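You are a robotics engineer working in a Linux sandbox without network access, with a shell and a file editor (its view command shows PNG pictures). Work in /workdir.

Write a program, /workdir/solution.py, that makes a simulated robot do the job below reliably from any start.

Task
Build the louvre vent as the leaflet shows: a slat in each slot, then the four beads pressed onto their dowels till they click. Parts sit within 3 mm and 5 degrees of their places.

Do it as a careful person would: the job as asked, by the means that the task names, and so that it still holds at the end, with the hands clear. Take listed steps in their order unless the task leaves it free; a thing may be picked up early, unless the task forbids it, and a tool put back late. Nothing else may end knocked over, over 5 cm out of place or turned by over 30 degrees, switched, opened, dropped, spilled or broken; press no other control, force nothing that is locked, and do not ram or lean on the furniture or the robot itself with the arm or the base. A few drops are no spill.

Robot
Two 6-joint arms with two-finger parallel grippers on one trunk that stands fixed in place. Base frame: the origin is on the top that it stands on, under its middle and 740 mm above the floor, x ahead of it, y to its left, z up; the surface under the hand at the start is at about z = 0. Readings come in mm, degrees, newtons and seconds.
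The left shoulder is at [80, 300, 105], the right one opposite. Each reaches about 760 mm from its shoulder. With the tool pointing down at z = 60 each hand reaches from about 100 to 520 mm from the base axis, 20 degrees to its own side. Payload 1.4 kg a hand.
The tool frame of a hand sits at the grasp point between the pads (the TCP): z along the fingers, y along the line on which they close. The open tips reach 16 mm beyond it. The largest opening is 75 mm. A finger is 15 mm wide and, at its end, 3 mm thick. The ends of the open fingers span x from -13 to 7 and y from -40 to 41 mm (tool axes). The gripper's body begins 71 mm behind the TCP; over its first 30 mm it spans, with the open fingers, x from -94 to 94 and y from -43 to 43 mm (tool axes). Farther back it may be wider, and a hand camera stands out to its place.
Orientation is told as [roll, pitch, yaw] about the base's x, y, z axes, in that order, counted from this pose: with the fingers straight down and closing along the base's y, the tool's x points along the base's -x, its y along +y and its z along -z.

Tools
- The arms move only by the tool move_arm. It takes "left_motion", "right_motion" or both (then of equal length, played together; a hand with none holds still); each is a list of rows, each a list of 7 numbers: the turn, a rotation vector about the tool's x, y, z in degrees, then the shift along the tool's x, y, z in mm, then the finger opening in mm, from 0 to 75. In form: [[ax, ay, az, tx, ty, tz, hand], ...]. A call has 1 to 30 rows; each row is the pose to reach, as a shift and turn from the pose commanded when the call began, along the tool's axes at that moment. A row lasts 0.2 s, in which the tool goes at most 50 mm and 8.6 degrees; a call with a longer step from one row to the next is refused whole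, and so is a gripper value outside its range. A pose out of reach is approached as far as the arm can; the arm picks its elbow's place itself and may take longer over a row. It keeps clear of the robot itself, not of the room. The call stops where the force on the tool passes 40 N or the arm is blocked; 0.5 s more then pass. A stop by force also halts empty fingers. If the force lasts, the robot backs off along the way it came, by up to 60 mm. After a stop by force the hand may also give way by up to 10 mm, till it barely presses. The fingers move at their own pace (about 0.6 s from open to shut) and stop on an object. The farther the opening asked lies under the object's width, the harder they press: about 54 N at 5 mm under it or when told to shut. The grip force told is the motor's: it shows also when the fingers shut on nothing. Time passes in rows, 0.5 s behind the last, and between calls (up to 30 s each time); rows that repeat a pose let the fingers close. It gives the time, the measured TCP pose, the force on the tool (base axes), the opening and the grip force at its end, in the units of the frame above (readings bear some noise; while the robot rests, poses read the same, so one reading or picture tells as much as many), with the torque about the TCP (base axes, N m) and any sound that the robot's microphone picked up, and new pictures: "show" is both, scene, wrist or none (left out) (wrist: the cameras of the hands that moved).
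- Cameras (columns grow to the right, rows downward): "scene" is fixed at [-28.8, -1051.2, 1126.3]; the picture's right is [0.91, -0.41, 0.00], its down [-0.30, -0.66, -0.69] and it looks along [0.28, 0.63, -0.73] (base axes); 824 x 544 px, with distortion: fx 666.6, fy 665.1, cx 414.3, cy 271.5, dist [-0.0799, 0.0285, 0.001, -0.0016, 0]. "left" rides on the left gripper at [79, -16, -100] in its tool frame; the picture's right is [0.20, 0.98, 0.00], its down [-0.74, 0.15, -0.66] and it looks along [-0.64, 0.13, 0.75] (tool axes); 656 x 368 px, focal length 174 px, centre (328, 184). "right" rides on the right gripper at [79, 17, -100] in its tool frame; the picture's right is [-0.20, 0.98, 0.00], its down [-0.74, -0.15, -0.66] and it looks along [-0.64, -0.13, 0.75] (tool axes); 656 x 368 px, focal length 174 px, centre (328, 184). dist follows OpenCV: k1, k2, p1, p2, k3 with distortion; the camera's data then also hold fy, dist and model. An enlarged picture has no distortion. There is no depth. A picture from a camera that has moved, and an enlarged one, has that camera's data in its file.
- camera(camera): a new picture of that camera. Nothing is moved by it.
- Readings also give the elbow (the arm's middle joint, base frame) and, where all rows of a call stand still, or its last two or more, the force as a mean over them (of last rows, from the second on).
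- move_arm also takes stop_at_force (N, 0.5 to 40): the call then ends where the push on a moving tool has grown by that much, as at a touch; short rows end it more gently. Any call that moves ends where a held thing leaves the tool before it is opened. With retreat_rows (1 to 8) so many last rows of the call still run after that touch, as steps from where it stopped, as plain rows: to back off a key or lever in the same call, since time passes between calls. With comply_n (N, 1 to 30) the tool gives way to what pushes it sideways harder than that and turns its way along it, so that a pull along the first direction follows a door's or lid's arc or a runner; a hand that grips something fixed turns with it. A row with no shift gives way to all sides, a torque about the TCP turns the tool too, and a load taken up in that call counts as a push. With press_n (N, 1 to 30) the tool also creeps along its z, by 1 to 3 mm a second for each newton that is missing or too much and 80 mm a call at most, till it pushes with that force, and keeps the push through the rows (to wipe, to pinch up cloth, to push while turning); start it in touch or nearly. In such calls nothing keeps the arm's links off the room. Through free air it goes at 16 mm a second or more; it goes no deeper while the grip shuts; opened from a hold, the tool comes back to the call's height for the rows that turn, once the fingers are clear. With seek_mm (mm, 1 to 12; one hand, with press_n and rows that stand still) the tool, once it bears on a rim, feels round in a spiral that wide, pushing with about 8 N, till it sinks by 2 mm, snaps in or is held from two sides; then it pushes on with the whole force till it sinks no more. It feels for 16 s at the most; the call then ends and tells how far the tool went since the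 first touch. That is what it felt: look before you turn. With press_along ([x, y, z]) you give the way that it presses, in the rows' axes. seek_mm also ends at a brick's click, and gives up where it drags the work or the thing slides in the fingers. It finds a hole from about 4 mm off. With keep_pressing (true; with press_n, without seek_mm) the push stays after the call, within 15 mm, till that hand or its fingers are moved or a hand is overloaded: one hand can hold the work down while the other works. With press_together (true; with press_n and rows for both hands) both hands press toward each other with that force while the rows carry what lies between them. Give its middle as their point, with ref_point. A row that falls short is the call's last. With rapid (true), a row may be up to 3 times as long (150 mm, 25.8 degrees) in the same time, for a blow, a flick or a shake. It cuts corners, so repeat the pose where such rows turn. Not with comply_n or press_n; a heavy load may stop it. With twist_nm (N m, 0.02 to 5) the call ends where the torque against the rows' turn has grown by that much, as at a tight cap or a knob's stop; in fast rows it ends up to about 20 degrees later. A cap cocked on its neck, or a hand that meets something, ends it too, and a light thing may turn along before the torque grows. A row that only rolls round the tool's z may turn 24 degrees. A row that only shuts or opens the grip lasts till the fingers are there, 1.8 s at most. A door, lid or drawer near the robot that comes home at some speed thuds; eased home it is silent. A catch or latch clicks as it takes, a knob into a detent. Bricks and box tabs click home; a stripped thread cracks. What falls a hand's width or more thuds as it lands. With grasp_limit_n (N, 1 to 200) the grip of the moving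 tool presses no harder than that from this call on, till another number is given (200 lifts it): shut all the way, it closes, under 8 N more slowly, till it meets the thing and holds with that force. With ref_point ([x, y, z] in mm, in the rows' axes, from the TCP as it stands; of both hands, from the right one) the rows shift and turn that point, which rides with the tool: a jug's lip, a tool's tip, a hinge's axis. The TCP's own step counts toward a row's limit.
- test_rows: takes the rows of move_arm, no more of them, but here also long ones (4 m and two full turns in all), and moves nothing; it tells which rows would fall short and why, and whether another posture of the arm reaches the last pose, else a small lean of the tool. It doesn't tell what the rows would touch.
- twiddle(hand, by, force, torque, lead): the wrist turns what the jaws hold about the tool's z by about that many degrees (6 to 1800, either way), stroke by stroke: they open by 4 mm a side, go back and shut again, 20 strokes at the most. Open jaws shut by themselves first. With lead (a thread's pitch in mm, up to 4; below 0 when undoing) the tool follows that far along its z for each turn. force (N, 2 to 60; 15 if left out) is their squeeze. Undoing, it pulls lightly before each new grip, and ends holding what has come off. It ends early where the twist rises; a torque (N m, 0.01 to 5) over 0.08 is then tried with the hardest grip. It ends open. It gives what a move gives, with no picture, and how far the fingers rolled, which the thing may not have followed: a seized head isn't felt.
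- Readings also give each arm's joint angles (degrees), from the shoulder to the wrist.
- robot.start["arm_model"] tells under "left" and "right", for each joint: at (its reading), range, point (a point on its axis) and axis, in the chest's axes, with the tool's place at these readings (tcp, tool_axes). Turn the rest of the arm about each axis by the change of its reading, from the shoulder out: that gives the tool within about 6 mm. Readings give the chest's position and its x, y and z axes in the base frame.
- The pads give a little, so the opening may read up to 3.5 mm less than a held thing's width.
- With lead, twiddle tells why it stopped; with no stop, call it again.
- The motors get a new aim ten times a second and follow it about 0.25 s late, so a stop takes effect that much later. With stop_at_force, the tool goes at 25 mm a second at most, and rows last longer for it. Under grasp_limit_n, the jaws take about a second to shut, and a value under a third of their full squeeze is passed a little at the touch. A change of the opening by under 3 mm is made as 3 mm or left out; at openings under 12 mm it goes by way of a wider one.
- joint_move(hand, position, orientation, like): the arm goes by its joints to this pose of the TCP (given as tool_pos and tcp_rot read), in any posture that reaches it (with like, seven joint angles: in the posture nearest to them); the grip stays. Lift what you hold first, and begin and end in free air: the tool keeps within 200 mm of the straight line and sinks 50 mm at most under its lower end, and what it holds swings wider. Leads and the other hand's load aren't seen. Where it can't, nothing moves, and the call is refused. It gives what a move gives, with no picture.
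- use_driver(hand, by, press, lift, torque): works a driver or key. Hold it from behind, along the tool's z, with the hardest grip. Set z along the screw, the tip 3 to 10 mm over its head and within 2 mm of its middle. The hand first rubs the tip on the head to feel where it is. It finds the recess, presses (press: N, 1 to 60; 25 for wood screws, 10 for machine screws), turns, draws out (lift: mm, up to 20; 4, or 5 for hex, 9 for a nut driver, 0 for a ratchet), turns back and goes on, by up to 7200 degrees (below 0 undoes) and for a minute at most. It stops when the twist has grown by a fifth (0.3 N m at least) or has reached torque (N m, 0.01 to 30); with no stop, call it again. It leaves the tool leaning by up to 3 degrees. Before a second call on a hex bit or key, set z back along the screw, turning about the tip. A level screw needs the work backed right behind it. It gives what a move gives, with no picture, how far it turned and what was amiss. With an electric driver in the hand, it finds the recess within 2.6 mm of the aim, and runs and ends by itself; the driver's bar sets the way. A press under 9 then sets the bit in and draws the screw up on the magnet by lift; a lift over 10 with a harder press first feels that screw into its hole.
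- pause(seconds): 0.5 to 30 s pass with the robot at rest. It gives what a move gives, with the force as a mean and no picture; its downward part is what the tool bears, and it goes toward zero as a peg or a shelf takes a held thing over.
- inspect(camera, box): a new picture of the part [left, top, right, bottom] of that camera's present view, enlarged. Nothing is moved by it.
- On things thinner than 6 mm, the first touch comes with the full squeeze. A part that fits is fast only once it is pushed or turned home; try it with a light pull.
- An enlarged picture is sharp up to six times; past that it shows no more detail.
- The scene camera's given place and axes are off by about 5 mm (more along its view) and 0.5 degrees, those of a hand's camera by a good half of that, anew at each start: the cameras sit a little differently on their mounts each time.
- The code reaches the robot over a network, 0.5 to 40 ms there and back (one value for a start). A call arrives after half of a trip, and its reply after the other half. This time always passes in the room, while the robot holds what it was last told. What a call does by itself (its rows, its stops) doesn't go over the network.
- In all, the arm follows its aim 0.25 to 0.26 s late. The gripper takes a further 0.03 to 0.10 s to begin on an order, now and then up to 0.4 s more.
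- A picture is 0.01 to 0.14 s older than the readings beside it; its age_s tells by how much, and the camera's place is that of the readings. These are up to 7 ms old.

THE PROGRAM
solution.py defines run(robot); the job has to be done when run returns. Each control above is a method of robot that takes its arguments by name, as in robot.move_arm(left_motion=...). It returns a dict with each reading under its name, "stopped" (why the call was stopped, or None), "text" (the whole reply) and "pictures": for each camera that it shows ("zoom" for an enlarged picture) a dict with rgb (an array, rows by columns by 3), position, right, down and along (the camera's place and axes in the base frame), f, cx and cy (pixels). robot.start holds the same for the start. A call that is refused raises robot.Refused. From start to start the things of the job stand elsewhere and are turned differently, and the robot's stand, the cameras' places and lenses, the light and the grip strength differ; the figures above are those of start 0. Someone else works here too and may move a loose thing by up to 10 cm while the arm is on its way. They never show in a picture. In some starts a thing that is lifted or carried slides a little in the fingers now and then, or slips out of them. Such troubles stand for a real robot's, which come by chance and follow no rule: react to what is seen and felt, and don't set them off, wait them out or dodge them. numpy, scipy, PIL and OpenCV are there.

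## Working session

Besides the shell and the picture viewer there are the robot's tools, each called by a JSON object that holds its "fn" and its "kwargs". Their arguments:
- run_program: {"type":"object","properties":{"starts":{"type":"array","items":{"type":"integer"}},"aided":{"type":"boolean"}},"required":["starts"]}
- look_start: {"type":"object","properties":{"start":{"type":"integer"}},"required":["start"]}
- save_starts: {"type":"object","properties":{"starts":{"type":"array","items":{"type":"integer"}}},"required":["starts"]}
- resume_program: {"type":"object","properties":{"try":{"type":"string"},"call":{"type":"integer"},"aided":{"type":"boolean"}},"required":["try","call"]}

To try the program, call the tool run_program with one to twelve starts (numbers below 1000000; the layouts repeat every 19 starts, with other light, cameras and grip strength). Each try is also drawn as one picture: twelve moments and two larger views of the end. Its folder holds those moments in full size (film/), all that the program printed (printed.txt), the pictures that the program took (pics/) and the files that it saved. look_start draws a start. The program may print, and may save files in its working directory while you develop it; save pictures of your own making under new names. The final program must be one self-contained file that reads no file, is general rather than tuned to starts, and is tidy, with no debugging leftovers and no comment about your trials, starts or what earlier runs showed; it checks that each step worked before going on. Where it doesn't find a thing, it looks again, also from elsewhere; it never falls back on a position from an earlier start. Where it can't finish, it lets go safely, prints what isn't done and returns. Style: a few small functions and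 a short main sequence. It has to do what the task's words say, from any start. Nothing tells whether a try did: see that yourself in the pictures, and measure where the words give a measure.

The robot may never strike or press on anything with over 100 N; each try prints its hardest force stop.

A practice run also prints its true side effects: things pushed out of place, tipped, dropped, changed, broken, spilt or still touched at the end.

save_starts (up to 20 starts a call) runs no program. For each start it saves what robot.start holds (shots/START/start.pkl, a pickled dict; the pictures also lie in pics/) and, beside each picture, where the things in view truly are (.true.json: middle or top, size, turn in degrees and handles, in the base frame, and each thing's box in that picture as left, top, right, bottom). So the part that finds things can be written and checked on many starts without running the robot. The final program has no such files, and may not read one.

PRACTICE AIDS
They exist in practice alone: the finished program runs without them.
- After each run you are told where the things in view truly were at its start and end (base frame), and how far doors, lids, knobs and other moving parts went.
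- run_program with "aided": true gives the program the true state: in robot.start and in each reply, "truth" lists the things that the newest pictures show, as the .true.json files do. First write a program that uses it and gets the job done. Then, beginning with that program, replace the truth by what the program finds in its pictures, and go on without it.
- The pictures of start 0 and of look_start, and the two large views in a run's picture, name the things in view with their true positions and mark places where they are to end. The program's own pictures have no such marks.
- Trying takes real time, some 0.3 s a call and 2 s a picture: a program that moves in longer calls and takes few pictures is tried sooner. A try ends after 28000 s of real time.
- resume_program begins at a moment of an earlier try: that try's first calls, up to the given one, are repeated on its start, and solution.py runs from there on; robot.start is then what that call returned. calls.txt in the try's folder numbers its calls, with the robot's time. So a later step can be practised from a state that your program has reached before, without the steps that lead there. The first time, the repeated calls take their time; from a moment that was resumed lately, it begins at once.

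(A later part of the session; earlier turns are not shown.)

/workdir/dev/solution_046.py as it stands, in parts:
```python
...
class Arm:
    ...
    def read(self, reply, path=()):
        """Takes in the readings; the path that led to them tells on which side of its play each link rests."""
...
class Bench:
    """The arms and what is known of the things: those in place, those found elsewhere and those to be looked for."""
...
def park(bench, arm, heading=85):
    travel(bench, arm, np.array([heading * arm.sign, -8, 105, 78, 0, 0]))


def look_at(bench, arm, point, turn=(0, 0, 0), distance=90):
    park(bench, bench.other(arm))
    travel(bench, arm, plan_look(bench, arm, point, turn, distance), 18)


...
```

View /workdir/runs/046_start206/film.png

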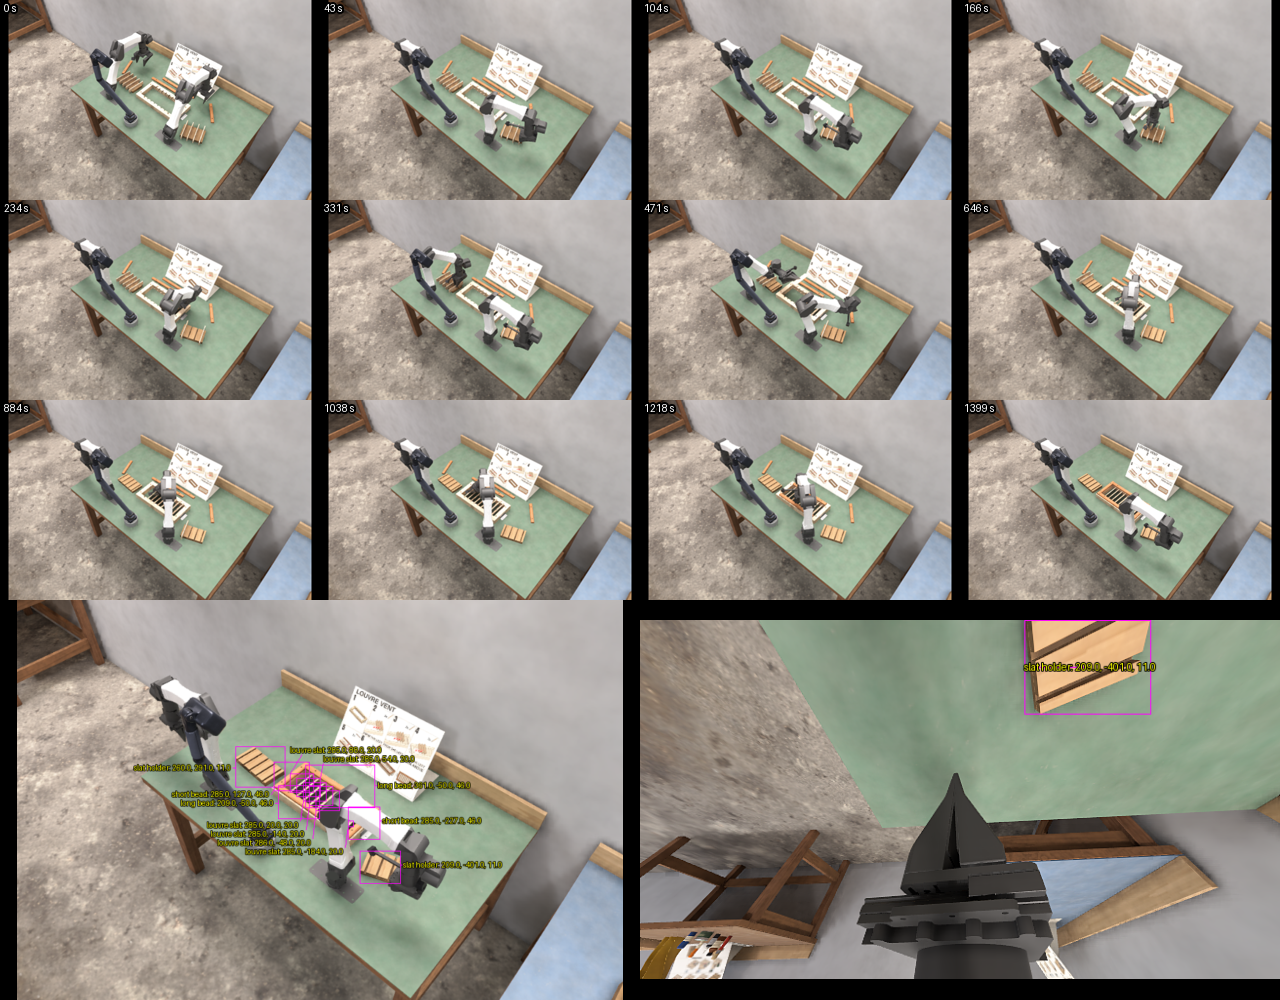

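View /workdir/runs/046_start212/film.png

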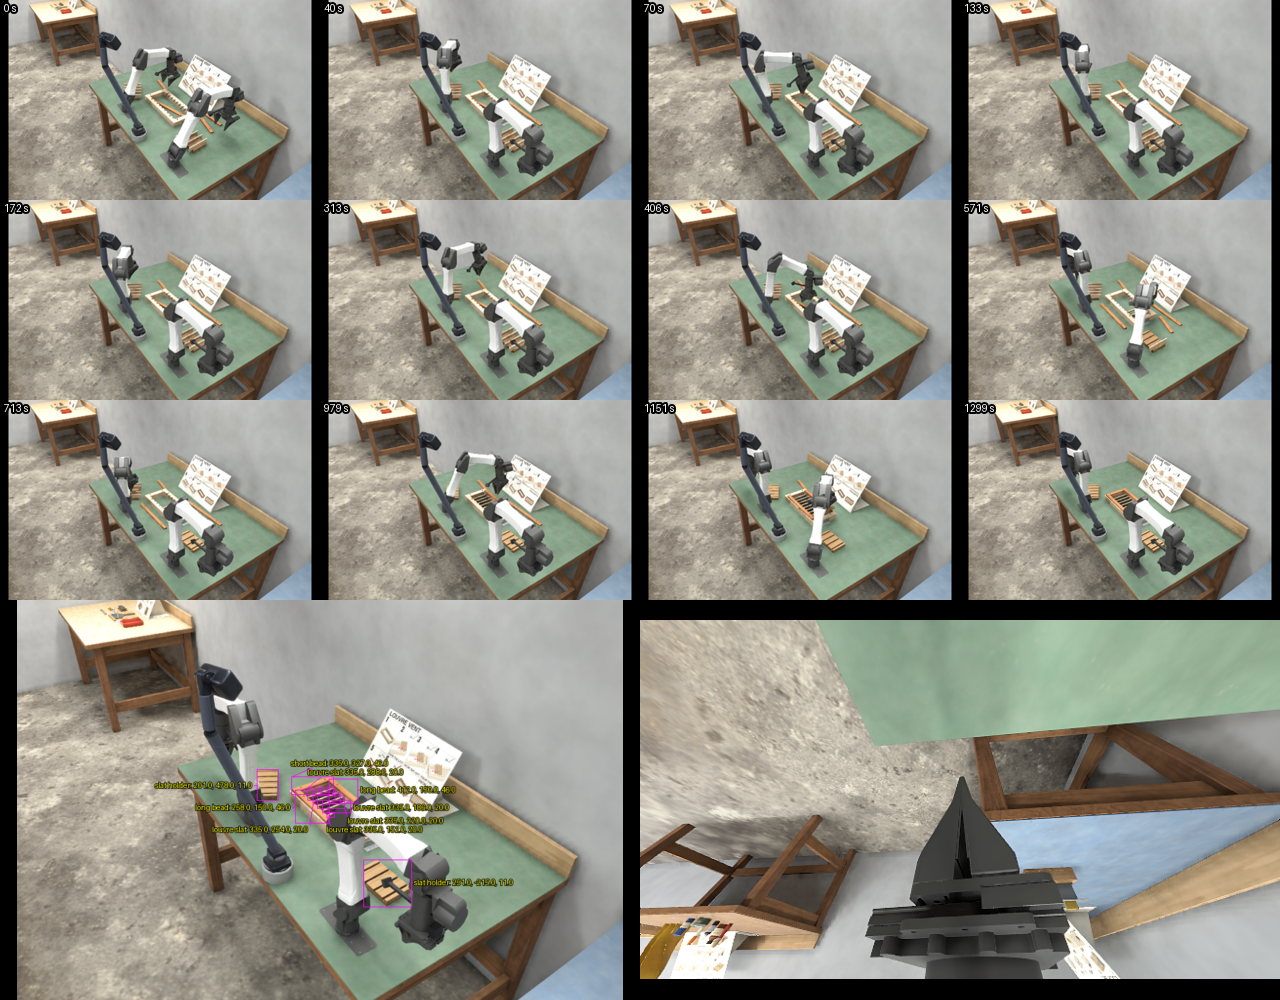

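```bash
cd /workdir; ls runs/046_start206/film runs/046_start212/film; tail -5 runs/046_start206/calls.txt runs/046_start212/calls.txt; cat runs/041_start116/solution.py | head -20; cat runs/041_start116/printed.txt | head; md5sum solution.py dev/solution_046.py
```

```text
runs/046_start206/film:
00_0s.png
01_43s.png
02_104s.png
03_166s.png
04_234s.png
05_331s.png
06_471s.png
07_646s.png
08_884s.png
09_1038s.png
10_1218s.png
11_1399s.png

runs/046_start212/film:
00_0s.png
01_40s.png
02_70s.png
03_133s.png
04_172s.png
05_313s.png
06_406s.png
07_571s.png
08_713s.png
09_979s.png
10_1151s.png
11_1299s.png
import types,cv2,numpy as np
S=types.ModuleType('s'); exec(open('/workdir/dev/solution_038.py').read(),S.__dict__)
def run(robot):
    pics={k:robot.camera(camera=k)['pictures'][k] for k in('left','right')}
    class R:
        start={**robot.start,'pictures':pics}; Refused=robot.Refused
        def __getattr__(s,k): return getattr(robot,k)
    b=S.Bench(R()); left,right=b.arms
    S.park(b,left,0); S.park(b,right,-20)
    S.look_at(b,right,(310,-10,40),(0,0,90),130); S.park(b,left,10)
    cv2.imwrite('z0.png',robot.camera(camera='right')['pictures']['right']['rgb'][...,::-1])
e5ffafce2af9b3cfac3df7302b944e1d  solution.py
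e5ffafce2af9b3cfac3df7302b944e1d  dev/solution_046.pytail: option used in invalid context -- 5
```

```bash
cd /workdir; for s in 206 212; do tail -n 2 runs/046_start$s/calls.txt; done; cat > solution.py <<'EOF'
import types,cv2,numpy as np
S=types.ModuleType('s'); exec(open('/workdir/dev/solution_046.py').read(),S.__dict__)
def run(robot):
    pics={k:robot.camera(camera=k)['pictures'][k] for k in('left','right')}
    class R:
        start={**robot.start,'pictures':pics}; Refused=robot.Refused
        def __getattr__(s,k): return getattr(robot,k)
    b=S.Bench(R()); left,right=b.arms
    S.park(b,right,-20)
    S.look_at(b,right,(310,-40,40),(0,0,90),150)
    cv2.imwrite('z0.png',robot.camera(camera='right')['pictures']['right']['rgb'][...,::-1])
EOF
```

```text
705 1397.8 s move_arm
706 1398.9 s move_arm
646 1295.6 s move_arm
647 1299.3 s move_arm
```

{"fn": "resume_program", "kwargs": {"try": "046_start206", "call": 706}}

```text
start 206: the program ran to its end; ended at 1410 s after 5 calls; force stops 0; side effects: none; picture: runs/047_start206/film.png
truly, at the start (base frame, mm): louvre slat middle [267.0, 374.0, 28.0], turned -95.0 degrees; louvre slat middle [264.0, 333.0, 28.0], turned -95.0 degrees; louvre slat middle [260.0, 291.0, 28.0], turned -95.0 degrees; louvre slat middle [256.0, 249.0, 28.0], turned -95.0 degrees; louvre slat middle [252.0, 207.0, 28.0], turned -95.0 degrees; louvre slat middle [186.0, -339.0, 28.0], turned -70.0 degrees; louvre slat middle [200.0, -379.0, 28.0], turned -70.0 degrees; louvre slat middle [214.0, -418.0, 28.0], turned -70.0 degrees; louvre slat middle [229.0, -458.0, 28.0], turned -70.0 degrees; long bead middle [435.0, 33.0, 6.0], turned -89.0 degrees; short bead middle [384.0, 455.0, 6.0], turned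 -68.0 degrees; long bead middle [487.0, -39.0, 6.0], turned -91.0 degrees; short bead middle [449.0, -390.0, 6.0], turned -51.0 degrees; slat holder middle [260.0, 291.0, 11.0], turned -95.0 degrees; slat holder middle [207.0, -398.0, 11.0], turned -70.0 degrees; leaflet middle [616.0, -80.0, 133.0], turned -90.0 degrees
truly, at the end (base frame, mm): louvre slat middle [285.0, 54.0, 20.0], turned 90.0 degrees; louvre slat middle [285.0, 20.0, 20.0], turned 90.0 degrees; louvre slat middle [285.0, -14.0, 20.0], turned 90.0 degrees; louvre slat middle [286.0, -48.0, 20.0], turned 90.0 degrees; louvre slat middle [285.0, -82.0, 20.0], turned 90.0 degrees; louvre slat middle [285.0, 88.0, 20.0], turned 90.0 degrees; louvre slat middle [285.0, -184.0, 20.0], turned -90.0 degrees; louvre slat middle [285.0, -150.0, 20.0], turned -90.0 degrees; louvre slat middle [285.0, -116.0, 20.0], turned -90.0 degrees; long bead middle [361.0, -50.0, 46.0], turned -90.0 degrees; short bead middle [285.0, 127.0, 46.0], turned -90.0 degrees; long bead middle [209.0, -50.0, 46.0], turned -90.0 degrees; short bead middle [285.0, -227.0, 46.0], turned -90.0 degrees; slat holder middle [260.0, 291.0, 11.0], turned -95.0 degrees; leaflet middle [616.0, -80.0, 133.0], turned -90.0 degrees; slat holder middle [209.0, -401.0, 11.0], turned -70.0 degrees
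```

{"fn": "resume_program", "kwargs": {"try": "046_start212", "call": 647}}

```text
start 212: the program ran to its end; ended at 1311 s after 6 calls; force stops 0; side effects: none; picture: runs/048_start212/film.png
truly, at the start (base frame, mm): louvre slat middle [241.0, 549.0, 28.0], turned -119.0 degrees; louvre slat middle [220.0, 512.0, 28.0], turned -119.0 degrees; louvre slat middle [199.0, 475.0, 28.0], turned -119.0 degrees; louvre slat middle [179.0, 439.0, 28.0], turned -119.0 degrees; louvre slat middle [158.0, 402.0, 28.0], turned -119.0 degrees; louvre slat middle [247.0, -153.0, 28.0], turned -87.0 degrees; louvre slat middle [249.0, -195.0, 28.0], turned -87.0 degrees; louvre slat middle [252.0, -237.0, 28.0], turned -87.0 degrees; louvre slat middle [254.0, -279.0, 28.0], turned -87.0 degrees; long bead middle [516.0, -38.0, 6.0], turned 93.0 degrees; short bead middle [467.0, 445.0, 6.0], turned 170.0 degrees; long bead middle [328.0, 153.0, 6.0], turned -74.0 degrees; short bead middle [442.0, -140.0, 6.0], turned -14.0 degrees; slat holder middle [250.0, -216.0, 11.0], turned -87.0 degrees; slat holder middle [199.0, 475.0, 11.0], turned -119.0 degrees; leaflet middle [662.0, 152.0, 133.0], turned -93.0 degrees
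truly, at the end (base frame, mm): louvre slat middle [335.0, 288.0, 20.0], turned -90.0 degrees; louvre slat middle [335.0, 220.0, 20.0], turned -90.0 degrees; louvre slat middle [335.0, 152.0, 20.0], turned -90.0 degrees; louvre slat middle [335.0, 186.0, 20.0], turned -90.0 degrees; louvre slat middle [335.0, 254.0, 20.0], turned -90.0 degrees; louvre slat middle [335.0, 16.0, 20.0], turned -90.0 degrees; louvre slat middle [335.0, 50.0, 20.0], turned -90.0 degrees; louvre slat middle [335.0, 84.0, 20.0], turned -90.0 degrees; louvre slat middle [335.0, 118.0, 20.0], turned -90.0 degrees; long bead middle [258.0, 150.0, 46.0], turned 90.0 degrees; short bead middle [335.0, 327.0, 46.0], turned 90.0 degrees; long bead middle [412.0, 150.0, 46.0], turned -90.0 degrees; short bead middle [335.0, -27.0, 46.0], turned -90.0 degrees; slat holder middle [201.0, 478.0, 11.0], turned -119.0 degrees; slat holder middle [251.0, -215.0, 11.0], turned -87.0 degrees
```

```bash
cd /workdir; cp dev/solution_046.py solution.py; md5sum solution.py
```

```text
e5ffafce2af9b3cfac3df7302b944e1d  solution.py
```

```bash
cd /workdir; cmp solution.py runs/046_start212/solution.py && echo same; sed -n 1,30p solution.py; grep -nE "open\(|pickle|truth|exec\(|/workdir|imwrite|imread|np\.load|\bstart [0-9]|trial" solution.py; python3 -c "import ast;ast.parse(open('solution.py').read());print('ok')"; cat runs/046_start*/printed.txt
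```

```text
same
"""Builds the louvre vent: nine slats into the frame's slots, then four beads onto their dowels.

Lengths are mm and angles degrees. A pose is a 4x4 matrix; a twist is a shift and a rotation vector.
Things are found and followed by fitting models of their edges to the pictures.
"""
import collections
import contextlib
import copy
import functools
import itertools
import re

import cv2
import numpy as np
from scipy.spatial import ConvexHull
from scipy.spatial.transform import Rotation

EX, EY, EZ = np.eye(3)
inv, norm = np.linalg.inv, np.linalg.norm


class Trouble(Exception):
    """A step that did not work out."""


class NoGrip(Trouble):
    """No hand can take a part where it lies."""


class Lost(Trouble):
ok
Trying again: the frame doesn't show
Trying again: the right arm is at the end of its reach
Trying again: the right hand doesn't get there
Trying again: the short bead is not where it was
Trying again: the short bead can't be gripped where it is
Trying again: the slat didn't go in
```

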